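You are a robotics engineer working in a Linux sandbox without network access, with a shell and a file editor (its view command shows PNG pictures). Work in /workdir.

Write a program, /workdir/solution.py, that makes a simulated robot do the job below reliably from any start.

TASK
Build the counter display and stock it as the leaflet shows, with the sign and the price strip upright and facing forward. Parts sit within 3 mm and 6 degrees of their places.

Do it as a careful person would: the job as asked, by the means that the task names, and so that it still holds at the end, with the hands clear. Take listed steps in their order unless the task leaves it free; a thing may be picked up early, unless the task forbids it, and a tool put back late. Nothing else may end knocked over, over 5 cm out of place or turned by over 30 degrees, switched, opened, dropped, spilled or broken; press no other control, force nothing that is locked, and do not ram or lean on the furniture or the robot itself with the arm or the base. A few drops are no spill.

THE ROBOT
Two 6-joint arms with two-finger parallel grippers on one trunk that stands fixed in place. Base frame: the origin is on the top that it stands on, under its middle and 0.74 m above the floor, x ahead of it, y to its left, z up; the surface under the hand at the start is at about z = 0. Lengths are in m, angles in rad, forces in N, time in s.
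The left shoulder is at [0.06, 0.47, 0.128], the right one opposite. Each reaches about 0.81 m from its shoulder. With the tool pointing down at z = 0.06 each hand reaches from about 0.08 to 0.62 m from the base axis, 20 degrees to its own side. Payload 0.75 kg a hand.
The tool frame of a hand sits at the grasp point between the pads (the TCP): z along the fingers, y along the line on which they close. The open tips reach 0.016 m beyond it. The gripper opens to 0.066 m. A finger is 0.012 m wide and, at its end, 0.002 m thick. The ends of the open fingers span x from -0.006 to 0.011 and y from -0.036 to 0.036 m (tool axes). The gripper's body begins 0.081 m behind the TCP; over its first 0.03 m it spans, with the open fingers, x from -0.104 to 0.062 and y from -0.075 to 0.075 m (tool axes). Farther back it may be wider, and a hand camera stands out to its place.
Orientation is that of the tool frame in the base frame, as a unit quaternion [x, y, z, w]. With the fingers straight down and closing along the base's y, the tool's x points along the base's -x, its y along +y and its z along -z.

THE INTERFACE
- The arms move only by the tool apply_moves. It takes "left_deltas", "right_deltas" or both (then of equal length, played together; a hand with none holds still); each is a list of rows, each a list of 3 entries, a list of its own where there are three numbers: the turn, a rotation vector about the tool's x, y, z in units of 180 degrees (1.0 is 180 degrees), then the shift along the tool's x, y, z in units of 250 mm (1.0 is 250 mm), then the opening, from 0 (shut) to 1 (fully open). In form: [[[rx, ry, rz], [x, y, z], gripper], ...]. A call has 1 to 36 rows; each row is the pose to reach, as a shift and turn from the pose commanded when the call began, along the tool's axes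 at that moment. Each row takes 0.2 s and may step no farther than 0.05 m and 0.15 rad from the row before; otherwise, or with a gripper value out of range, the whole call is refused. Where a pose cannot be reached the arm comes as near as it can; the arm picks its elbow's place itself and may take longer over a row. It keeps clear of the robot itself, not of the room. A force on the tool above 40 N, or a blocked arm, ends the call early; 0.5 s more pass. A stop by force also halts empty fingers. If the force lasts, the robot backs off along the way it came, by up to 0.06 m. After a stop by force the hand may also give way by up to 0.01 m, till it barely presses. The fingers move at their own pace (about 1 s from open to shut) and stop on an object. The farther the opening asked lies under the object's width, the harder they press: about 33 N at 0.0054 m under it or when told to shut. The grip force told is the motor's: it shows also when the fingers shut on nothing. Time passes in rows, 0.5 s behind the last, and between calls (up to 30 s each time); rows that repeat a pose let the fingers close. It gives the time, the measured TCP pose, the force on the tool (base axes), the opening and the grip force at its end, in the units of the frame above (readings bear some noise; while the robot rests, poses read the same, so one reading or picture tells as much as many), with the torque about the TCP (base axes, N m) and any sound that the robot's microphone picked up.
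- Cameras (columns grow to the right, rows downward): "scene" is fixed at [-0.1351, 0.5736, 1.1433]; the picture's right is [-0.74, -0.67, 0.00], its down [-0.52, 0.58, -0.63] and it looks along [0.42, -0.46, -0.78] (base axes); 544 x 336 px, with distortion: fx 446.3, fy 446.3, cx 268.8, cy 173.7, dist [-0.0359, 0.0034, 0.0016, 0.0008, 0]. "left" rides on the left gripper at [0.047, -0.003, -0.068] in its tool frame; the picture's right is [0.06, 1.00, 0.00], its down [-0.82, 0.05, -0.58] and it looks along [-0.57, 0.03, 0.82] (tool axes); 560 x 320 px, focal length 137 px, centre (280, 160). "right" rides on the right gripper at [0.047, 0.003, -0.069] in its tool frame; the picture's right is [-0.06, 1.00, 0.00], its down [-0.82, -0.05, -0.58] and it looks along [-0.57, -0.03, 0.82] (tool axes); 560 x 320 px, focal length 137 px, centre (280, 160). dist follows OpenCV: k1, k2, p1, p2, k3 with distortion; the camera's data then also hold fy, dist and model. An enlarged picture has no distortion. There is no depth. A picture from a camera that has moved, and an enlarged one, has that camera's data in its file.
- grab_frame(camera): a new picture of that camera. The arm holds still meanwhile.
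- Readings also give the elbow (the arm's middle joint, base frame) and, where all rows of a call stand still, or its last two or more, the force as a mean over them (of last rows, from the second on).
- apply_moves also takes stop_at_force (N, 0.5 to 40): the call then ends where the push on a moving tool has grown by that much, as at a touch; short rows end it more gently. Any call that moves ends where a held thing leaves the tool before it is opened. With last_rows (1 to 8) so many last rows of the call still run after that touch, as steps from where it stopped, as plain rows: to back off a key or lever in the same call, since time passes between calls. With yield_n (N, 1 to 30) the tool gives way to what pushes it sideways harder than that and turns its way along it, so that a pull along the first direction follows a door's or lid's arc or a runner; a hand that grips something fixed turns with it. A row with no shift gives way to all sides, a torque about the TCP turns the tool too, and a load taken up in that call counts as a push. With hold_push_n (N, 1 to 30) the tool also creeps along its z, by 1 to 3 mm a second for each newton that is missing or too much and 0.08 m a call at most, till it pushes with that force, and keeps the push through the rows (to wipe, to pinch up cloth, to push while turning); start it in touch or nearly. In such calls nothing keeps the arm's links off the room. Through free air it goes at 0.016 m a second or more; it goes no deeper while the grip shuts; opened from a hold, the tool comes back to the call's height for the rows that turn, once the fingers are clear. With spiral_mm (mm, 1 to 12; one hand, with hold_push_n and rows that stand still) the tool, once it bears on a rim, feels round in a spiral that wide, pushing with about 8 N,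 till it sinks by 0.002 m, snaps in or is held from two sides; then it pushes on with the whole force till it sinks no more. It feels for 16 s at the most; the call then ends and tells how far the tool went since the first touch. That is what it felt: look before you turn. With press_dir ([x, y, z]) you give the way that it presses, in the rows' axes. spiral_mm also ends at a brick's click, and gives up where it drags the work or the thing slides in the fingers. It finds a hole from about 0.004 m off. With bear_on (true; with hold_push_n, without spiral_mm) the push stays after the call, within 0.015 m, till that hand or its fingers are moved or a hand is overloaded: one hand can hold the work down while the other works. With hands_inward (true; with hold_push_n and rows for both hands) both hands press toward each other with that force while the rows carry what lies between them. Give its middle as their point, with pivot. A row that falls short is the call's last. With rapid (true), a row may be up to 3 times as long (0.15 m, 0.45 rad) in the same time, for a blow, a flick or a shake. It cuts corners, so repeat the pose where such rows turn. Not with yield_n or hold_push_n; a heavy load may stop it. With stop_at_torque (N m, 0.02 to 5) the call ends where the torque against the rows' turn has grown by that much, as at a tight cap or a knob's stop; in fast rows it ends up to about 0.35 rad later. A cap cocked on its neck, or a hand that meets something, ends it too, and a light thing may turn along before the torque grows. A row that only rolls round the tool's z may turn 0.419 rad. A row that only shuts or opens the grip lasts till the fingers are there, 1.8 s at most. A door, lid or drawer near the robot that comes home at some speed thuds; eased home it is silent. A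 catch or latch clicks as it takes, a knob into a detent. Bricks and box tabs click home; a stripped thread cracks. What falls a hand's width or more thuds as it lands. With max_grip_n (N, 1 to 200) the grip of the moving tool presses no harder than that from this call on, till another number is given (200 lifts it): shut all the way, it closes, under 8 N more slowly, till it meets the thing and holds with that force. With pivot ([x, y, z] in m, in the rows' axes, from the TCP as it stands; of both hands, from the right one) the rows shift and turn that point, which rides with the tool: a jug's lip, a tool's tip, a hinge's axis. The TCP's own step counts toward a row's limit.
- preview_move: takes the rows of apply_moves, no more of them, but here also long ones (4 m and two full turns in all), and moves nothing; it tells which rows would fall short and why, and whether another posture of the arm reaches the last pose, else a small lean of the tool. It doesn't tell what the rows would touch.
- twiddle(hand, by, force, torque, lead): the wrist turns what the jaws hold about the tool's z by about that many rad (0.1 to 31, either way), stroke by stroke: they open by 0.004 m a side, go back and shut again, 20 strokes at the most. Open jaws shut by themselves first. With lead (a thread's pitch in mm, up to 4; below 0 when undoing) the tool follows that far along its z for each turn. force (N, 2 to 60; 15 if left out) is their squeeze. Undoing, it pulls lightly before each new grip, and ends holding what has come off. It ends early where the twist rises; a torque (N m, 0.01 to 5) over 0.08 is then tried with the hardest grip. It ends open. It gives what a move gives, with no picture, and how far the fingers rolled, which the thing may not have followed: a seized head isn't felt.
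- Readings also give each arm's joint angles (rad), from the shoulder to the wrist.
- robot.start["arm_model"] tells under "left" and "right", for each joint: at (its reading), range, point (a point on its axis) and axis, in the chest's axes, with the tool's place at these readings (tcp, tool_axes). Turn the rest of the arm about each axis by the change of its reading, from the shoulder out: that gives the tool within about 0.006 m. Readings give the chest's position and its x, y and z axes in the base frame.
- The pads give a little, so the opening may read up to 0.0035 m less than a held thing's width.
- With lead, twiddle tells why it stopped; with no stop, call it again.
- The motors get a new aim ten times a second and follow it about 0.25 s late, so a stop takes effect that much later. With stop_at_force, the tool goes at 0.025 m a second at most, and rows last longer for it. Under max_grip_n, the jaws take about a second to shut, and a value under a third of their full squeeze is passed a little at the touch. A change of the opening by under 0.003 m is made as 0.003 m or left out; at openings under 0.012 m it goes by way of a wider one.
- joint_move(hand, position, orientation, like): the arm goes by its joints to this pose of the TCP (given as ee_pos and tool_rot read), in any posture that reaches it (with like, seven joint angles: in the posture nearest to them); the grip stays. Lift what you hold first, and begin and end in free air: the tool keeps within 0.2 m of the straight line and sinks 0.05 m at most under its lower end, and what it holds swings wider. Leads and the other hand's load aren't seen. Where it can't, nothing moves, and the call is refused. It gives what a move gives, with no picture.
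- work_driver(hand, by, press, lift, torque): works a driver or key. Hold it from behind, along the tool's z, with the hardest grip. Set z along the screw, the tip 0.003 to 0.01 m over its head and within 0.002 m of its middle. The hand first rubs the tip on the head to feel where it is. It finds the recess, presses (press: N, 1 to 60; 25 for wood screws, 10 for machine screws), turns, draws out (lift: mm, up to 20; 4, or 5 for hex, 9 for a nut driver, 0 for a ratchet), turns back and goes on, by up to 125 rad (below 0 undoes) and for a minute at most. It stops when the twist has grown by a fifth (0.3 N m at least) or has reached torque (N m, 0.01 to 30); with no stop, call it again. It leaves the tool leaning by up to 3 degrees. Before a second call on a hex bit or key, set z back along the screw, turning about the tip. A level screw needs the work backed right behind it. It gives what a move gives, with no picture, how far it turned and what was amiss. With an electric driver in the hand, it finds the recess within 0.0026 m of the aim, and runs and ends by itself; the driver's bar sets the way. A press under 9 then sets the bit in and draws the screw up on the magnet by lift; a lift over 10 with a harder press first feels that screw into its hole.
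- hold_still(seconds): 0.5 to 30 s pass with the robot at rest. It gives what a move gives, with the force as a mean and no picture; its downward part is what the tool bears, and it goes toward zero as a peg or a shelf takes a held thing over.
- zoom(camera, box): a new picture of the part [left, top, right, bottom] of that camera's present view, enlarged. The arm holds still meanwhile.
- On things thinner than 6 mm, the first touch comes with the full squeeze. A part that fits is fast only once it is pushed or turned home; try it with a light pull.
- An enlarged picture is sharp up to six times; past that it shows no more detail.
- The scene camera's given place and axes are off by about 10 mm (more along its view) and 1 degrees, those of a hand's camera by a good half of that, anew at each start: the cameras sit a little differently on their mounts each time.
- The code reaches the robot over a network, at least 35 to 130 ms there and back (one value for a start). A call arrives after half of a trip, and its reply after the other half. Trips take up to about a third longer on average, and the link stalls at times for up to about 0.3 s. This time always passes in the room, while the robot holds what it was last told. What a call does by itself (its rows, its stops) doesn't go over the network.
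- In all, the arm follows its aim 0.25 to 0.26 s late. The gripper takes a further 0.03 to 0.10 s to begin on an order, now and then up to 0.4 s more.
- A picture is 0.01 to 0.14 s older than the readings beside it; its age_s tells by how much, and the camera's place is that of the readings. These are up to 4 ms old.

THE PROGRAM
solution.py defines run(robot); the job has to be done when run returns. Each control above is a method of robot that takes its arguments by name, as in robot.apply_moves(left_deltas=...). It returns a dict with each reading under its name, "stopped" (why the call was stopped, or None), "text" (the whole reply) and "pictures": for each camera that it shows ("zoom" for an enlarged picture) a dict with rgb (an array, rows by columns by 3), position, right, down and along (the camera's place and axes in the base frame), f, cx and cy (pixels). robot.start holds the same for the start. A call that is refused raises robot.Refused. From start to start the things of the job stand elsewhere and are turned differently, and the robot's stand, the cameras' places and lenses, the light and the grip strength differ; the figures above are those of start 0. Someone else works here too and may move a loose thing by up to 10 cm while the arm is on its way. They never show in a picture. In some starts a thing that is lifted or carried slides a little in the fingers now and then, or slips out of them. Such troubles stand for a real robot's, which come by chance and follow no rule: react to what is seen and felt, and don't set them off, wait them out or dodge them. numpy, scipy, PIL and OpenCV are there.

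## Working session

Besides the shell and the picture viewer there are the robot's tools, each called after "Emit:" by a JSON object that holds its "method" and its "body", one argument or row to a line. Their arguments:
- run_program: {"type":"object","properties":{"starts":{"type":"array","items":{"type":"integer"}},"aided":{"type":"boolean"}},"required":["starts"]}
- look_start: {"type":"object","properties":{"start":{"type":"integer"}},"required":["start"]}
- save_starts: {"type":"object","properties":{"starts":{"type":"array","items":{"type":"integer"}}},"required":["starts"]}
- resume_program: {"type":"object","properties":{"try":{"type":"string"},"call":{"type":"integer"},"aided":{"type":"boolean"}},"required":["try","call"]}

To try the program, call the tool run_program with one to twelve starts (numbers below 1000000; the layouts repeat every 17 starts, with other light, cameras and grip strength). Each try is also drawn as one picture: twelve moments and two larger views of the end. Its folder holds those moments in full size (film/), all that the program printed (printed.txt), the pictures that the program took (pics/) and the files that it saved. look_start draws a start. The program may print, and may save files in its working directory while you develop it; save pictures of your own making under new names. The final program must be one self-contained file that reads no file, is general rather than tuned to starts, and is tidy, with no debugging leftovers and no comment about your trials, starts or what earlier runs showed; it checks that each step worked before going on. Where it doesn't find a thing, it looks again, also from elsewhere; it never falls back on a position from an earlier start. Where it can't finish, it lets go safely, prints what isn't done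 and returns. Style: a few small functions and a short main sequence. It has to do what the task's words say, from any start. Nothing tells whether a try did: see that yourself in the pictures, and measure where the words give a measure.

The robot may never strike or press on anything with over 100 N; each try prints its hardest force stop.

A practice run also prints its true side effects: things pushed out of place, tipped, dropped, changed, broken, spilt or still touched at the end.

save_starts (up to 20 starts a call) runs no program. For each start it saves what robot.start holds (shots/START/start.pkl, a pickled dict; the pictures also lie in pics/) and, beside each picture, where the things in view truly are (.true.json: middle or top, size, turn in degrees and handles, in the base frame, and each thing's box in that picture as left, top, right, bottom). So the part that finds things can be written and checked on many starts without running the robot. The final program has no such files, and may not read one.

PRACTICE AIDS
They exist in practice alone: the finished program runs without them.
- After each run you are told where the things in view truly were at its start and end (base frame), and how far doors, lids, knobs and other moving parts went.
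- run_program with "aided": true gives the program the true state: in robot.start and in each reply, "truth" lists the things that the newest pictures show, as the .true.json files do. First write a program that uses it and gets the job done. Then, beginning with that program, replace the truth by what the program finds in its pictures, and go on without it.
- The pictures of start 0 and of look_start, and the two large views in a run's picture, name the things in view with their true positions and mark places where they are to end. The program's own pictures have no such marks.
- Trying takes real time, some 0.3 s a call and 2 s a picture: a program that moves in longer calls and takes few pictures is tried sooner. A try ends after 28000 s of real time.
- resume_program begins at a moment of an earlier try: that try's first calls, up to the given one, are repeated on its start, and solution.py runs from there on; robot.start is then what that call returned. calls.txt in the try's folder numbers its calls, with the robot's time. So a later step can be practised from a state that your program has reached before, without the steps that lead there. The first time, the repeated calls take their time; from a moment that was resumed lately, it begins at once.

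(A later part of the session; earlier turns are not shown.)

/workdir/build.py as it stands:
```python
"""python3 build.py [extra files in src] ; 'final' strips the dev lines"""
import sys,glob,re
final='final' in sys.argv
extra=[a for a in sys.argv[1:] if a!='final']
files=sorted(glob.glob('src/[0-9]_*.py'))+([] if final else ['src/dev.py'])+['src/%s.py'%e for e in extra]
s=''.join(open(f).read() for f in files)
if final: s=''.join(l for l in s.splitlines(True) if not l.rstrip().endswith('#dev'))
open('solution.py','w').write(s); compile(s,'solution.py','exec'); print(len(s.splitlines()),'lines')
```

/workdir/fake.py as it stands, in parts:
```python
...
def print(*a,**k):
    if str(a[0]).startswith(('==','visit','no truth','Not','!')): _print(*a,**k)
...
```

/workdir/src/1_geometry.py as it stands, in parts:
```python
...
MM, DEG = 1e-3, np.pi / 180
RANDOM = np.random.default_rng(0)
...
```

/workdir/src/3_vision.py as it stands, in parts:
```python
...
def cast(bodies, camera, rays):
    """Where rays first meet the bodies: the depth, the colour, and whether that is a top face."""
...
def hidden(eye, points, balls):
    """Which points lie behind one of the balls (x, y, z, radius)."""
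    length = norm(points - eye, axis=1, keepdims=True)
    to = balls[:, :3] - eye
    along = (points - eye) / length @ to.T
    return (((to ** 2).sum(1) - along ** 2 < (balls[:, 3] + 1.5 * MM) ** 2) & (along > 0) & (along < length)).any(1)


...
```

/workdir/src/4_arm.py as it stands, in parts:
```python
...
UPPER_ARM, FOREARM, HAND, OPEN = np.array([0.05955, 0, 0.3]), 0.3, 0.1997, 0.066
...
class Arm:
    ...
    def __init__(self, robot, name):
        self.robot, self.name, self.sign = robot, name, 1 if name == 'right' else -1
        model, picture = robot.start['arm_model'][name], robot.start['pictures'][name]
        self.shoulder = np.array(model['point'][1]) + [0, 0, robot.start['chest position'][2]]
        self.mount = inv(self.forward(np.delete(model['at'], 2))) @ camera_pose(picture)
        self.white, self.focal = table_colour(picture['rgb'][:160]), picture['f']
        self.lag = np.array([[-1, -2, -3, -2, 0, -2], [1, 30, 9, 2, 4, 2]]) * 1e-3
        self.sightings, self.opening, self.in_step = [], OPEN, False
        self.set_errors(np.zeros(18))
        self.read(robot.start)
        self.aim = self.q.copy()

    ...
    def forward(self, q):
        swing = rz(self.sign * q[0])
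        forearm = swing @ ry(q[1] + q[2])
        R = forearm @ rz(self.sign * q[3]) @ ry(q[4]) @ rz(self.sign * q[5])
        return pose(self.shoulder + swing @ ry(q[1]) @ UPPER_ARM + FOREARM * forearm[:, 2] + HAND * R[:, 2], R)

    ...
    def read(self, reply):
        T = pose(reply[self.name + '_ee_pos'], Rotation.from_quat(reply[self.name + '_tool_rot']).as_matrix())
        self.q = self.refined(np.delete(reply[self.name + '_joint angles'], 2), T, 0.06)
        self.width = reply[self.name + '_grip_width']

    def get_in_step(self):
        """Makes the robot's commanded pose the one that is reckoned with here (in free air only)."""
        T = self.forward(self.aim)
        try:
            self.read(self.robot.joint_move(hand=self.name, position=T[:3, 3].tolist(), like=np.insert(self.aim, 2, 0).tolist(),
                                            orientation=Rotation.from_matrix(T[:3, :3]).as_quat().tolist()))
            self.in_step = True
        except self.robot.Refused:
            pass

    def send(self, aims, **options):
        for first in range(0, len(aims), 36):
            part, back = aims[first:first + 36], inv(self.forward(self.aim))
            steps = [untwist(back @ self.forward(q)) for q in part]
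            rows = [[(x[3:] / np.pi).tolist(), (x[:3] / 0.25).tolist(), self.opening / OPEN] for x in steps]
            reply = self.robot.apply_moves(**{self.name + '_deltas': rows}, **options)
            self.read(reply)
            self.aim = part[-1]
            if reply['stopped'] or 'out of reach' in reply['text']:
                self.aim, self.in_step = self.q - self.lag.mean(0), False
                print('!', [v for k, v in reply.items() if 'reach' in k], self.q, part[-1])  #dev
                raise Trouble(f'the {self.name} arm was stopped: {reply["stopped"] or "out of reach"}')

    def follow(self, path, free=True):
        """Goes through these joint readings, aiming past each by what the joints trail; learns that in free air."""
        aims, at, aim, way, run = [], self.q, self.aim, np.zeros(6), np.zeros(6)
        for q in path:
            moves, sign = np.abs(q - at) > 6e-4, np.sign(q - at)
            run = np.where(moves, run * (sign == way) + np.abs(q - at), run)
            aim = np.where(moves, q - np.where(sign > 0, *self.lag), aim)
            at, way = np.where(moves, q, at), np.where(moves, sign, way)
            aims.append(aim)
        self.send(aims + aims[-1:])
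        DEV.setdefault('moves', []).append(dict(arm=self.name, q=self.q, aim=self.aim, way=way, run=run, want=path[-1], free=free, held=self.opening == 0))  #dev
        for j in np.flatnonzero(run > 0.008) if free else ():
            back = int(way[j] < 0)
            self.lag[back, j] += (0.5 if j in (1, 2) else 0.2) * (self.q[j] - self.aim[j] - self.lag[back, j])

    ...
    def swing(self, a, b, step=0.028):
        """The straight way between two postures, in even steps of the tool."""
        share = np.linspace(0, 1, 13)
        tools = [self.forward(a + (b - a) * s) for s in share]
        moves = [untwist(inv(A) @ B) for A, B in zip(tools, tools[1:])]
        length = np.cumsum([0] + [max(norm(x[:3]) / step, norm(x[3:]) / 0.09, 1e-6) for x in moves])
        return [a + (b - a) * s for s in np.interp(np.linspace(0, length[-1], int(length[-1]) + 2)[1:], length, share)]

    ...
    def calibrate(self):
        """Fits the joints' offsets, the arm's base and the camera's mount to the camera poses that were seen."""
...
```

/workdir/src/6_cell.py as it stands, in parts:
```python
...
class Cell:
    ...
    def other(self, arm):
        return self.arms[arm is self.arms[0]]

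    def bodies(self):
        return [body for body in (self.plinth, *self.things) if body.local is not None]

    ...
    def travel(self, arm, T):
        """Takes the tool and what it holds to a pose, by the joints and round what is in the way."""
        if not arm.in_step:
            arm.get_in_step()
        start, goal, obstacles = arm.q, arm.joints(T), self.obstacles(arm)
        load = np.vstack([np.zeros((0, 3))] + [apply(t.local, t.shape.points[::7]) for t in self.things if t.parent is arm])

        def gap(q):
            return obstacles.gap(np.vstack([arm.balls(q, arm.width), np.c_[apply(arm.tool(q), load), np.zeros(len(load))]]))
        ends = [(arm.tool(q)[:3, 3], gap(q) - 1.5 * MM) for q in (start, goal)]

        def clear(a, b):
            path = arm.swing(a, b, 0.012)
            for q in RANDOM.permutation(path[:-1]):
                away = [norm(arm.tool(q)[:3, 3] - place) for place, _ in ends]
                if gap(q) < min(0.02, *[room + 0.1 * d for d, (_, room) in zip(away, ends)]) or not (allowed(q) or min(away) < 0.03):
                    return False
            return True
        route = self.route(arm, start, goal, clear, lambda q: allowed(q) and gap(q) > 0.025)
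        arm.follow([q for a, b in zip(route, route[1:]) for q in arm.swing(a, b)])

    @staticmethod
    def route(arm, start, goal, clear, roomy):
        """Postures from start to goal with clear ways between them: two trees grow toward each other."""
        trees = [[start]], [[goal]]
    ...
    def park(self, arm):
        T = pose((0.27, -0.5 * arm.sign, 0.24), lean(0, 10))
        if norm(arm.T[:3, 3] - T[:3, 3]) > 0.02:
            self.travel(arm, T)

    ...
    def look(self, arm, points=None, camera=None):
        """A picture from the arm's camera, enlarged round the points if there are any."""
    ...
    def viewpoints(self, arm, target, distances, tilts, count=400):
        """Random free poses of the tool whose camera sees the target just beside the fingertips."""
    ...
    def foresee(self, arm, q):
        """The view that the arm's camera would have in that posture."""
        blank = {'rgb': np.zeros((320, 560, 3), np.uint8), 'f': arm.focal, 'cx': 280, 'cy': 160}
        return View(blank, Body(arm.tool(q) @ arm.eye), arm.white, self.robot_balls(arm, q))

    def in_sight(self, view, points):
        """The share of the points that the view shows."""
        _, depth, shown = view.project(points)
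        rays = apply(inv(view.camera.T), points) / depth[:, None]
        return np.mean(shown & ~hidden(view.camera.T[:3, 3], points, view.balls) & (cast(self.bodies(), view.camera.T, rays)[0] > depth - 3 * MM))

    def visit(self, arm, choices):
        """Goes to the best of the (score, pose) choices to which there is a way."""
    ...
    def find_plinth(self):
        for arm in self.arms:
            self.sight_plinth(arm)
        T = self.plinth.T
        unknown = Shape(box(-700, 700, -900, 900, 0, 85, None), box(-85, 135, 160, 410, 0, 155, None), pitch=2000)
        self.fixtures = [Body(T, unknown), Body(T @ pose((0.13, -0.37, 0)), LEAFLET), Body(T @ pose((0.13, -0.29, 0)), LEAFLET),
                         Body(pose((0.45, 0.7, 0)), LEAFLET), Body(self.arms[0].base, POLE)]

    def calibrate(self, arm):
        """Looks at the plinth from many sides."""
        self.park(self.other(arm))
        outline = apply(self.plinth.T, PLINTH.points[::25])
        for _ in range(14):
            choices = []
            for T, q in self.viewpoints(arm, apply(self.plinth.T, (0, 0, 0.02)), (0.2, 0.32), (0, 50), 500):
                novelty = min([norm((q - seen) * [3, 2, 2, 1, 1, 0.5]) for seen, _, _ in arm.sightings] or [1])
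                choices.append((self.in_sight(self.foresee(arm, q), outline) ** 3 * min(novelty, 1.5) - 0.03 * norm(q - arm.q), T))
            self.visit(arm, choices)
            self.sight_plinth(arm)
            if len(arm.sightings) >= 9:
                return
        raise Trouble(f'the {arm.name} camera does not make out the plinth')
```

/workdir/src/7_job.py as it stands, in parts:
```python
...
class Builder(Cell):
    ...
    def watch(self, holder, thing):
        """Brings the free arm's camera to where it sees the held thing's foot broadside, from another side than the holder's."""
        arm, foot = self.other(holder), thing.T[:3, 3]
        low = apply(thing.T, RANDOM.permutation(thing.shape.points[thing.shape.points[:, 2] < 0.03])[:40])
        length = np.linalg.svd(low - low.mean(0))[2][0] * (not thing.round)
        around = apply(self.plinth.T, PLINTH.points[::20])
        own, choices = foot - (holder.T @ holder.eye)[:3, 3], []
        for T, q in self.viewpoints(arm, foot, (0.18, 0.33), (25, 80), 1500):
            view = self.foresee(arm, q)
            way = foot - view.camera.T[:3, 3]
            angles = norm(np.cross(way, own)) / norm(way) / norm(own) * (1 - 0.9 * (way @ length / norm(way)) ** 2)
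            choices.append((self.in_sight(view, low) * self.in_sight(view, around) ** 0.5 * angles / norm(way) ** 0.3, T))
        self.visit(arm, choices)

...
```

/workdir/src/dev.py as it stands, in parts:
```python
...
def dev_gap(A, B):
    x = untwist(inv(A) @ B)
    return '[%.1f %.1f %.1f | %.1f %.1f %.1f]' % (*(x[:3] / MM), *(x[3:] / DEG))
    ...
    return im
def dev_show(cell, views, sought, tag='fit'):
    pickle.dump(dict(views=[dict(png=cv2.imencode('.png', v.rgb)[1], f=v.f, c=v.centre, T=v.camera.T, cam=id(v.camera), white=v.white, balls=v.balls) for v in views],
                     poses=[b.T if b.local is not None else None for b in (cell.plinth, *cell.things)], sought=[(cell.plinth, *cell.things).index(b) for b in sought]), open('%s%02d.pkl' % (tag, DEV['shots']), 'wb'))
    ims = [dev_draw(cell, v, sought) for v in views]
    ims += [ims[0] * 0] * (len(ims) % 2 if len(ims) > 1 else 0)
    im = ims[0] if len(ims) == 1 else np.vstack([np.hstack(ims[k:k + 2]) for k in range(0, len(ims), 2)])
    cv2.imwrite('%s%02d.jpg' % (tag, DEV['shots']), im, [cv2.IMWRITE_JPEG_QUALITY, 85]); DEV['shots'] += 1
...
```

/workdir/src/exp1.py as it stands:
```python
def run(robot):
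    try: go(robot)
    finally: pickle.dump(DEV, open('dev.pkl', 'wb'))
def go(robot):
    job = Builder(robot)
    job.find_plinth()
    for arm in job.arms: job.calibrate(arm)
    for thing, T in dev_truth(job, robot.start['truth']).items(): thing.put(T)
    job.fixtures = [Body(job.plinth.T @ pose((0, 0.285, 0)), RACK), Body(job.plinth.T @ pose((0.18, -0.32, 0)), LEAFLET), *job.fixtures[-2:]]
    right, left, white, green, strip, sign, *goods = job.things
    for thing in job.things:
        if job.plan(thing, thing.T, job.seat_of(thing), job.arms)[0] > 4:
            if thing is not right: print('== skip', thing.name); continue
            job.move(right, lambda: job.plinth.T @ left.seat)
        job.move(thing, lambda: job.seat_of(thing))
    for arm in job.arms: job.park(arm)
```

View /workdir/tmp/a.png

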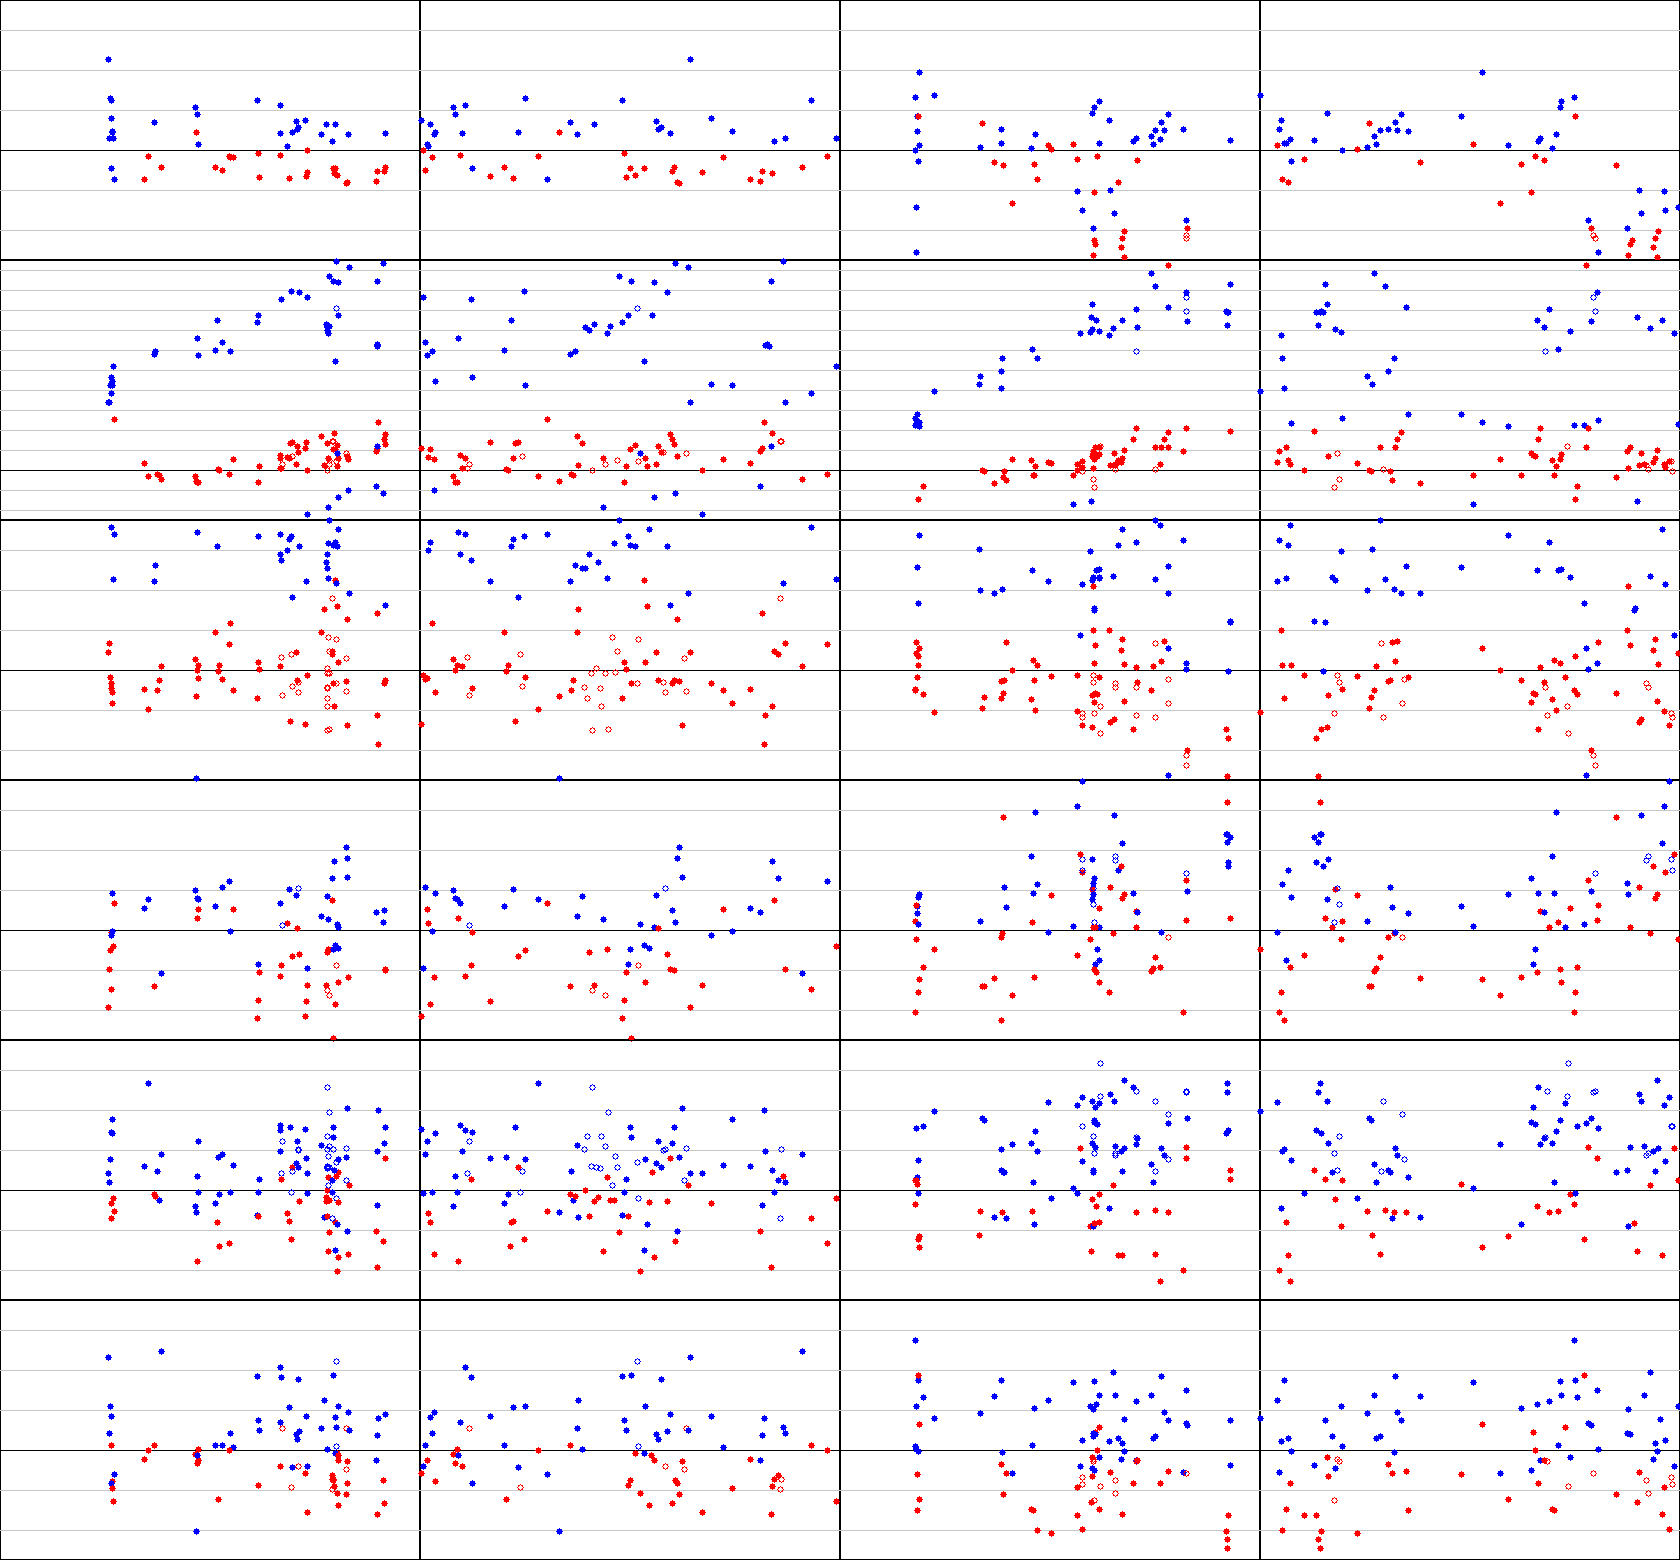

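```bash
cd /workdir; python3 - <<'E'
import re
p='src/4_arm.py'; s=open(p).read()
s=s.replace("""        self.lag = np.array([[-1, -2, -3, -2, 0, -2], [1, 30, 9, 2, 4, 2]]) * 1e-3
        self.sightings, self.opening, self.in_step = [], OPEN, False
""","""        self.lag = np.array([[-2, 2, -2, -3, -2, -2], [2, 38, 13, 4, 4, 4]]) * 1e-3
        self.sightings, self.opening, self.in_step = [], OPEN, False
""")
s=s.replace("""    def get_in_step(self):""","""    def trail(self, q):
        \"\"\"By how much the joints stay behind their aim, going up and going down; the shoulder's grows with the reach.\"\"\"
        reach = norm((self.forward(q) @ [0, 0, -HAND / 2, 1])[:2] - self.shoulder[:2])
        return self.lag + np.outer([0.02, 0.075], np.eye(6)[1]) * (reach - 0.5)

    def get_in_step(self):""")
s=s.replace("self.q - self.lag.mean(0), False","self.q - self.trail(self.q).mean(0), False")
s=s.replace("np.where(sign > 0, *self.lag), aim)","np.where(sign > 0, *self.trail(q)), aim)")
s=s.replace("(self.q[j] - self.aim[j] - self.lag[back, j])","(self.q[j] - self.aim[j] - self.trail(self.q)[back, j])")
open(p,'w').write(s)
p='src/6_cell.py'; s=open(p).read()
s=s.replace("""        arm.follow([q for a, b in zip(route, route[1:]) for q in arm.swing(a, b)])
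""","""        arm.follow([q for a, b in zip(route, route[1:]) for q in arm.swing(a, b)])
        before = arm.T  #dev
        arm.get_in_step()
        if norm((arm.T - before)[:3, 3]) > 1.5 * MM: print('resync', dev_gap(before, arm.T))  #dev
""")
s=s.replace('''        """The share of the points that the view shows."""''','''        """Which of the points the view shows."""''')
s=s.replace("return np.mean(shown & ~hidden(view.camera.T[:3, 3], points, view.balls) & (cast(self.bodies(), view.camera.T, rays)[0] > depth - 3 * MM))",
 "return shown & ~hidden(view.camera.T[:3, 3], points, view.balls) & (cast(self.bodies(), view.camera.T, rays)[0] > depth - 3 * MM)")
s=s.replace("self.in_sight(self.foresee(arm, q), outline) ** 3","self.in_sight(self.foresee(arm, q), outline).mean() ** 3")
s+='''
    def scan(self, arm, points, seen, count):
        """Pictures from places that show the points well, above all those that have not been seen often."""
        def gain(view):
            return self.in_sight(view, points) * np.minimum(1, 0.35 / norm(points - view.camera.T[:3, 3], axis=1)) ** 3
        self.park(self.other(arm))
        for _ in range(count):
            targets = RANDOM.permutation(points[points[:, 1] * arm.sign < 0.15])[:25]
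            self.visit(arm, [((gain(self.foresee(arm, q)) * 0.3 ** seen).sum(), T)
                             for target in targets for T, q in self.viewpoints(arm, target, (0.28, 0.42), (0, 30), 20)])
            view = self.look(arm)
            seen += gain(view)
            yield view
'''
open(p,'w').write(s)
p='src/7_job.py'; s=open(p).read()
s=s.replace("self.in_sight(view, low) * self.in_sight(view, around) ** 0.5","self.in_sight(view, low).mean() * self.in_sight(view, around).mean() ** 0.5")
open(p,'w').write(s)
p='src/dev.py'; s=open(p).read()
s=s.replace("def dev_show(cell, views, sought, tag='fit'):","""def dev_views(views):
    return [dict(png=cv2.imencode('.png', v.rgb)[1], f=v.f, c=v.centre, T=v.camera.T, cam=id(v.camera), white=v.white, balls=v.balls) for v in views]
def dev_show(cell, views, sought, tag='fit'):""")
s=s.replace("views=[dict(png=cv2.imencode('.png', v.rgb)[1], f=v.f, c=v.centre, T=v.camera.T, cam=id(v.camera), white=v.white, balls=v.balls) for v in views],","views=dev_views(views),")
open(p,'w').write(s)
E
cat > src/exp2.py <<'E'
def go(robot):
    job = Builder(robot)
    job.find_plinth()
    for arm in job.arms: job.calibrate(arm)
    points = np.stack(np.meshgrid(np.arange(0.03, 0.66, 0.045), np.arange(-0.58, 0.46, 0.045), 0.02), -1).reshape(-1, 3)
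    seen = np.zeros(len(points))
    views = [*job.scan(job.arms[1], points, seen, 6), *job.scan(job.arms[0], points, seen, 4)]
    pickle.dump(dict(views=dev_views(views), poses=[job.plinth.T], sought=[], truth=robot.start['truth'], seen=seen, base=[a.base for a in job.arms]), open('survey.pkl', 'wb'))
    print('\n'.join(['.'] * 40)); print('seen', np.percentile(seen, [0, 5, 25, 50]))
E
python3 build.py exp2; python3 fake.py 13 | tail -3
```

```text
957 lines
START 13
Traceback (most recent call last):
  File "/workdir/fake.py", line 45, in <module>
    try: run(f)
         ^^^
NameError: name 'run' is not defined
```

```bash
cd /workdir; head -3 src/exp1.py > tmp/h; cat tmp/h src/exp2.py > tmp/e && mv tmp/e src/exp2.py; python3 build.py exp2; python3 fake.py 13 | tail -3
```

```text
960 lines
START 13
calls 33 rows 700 cpu 4
```

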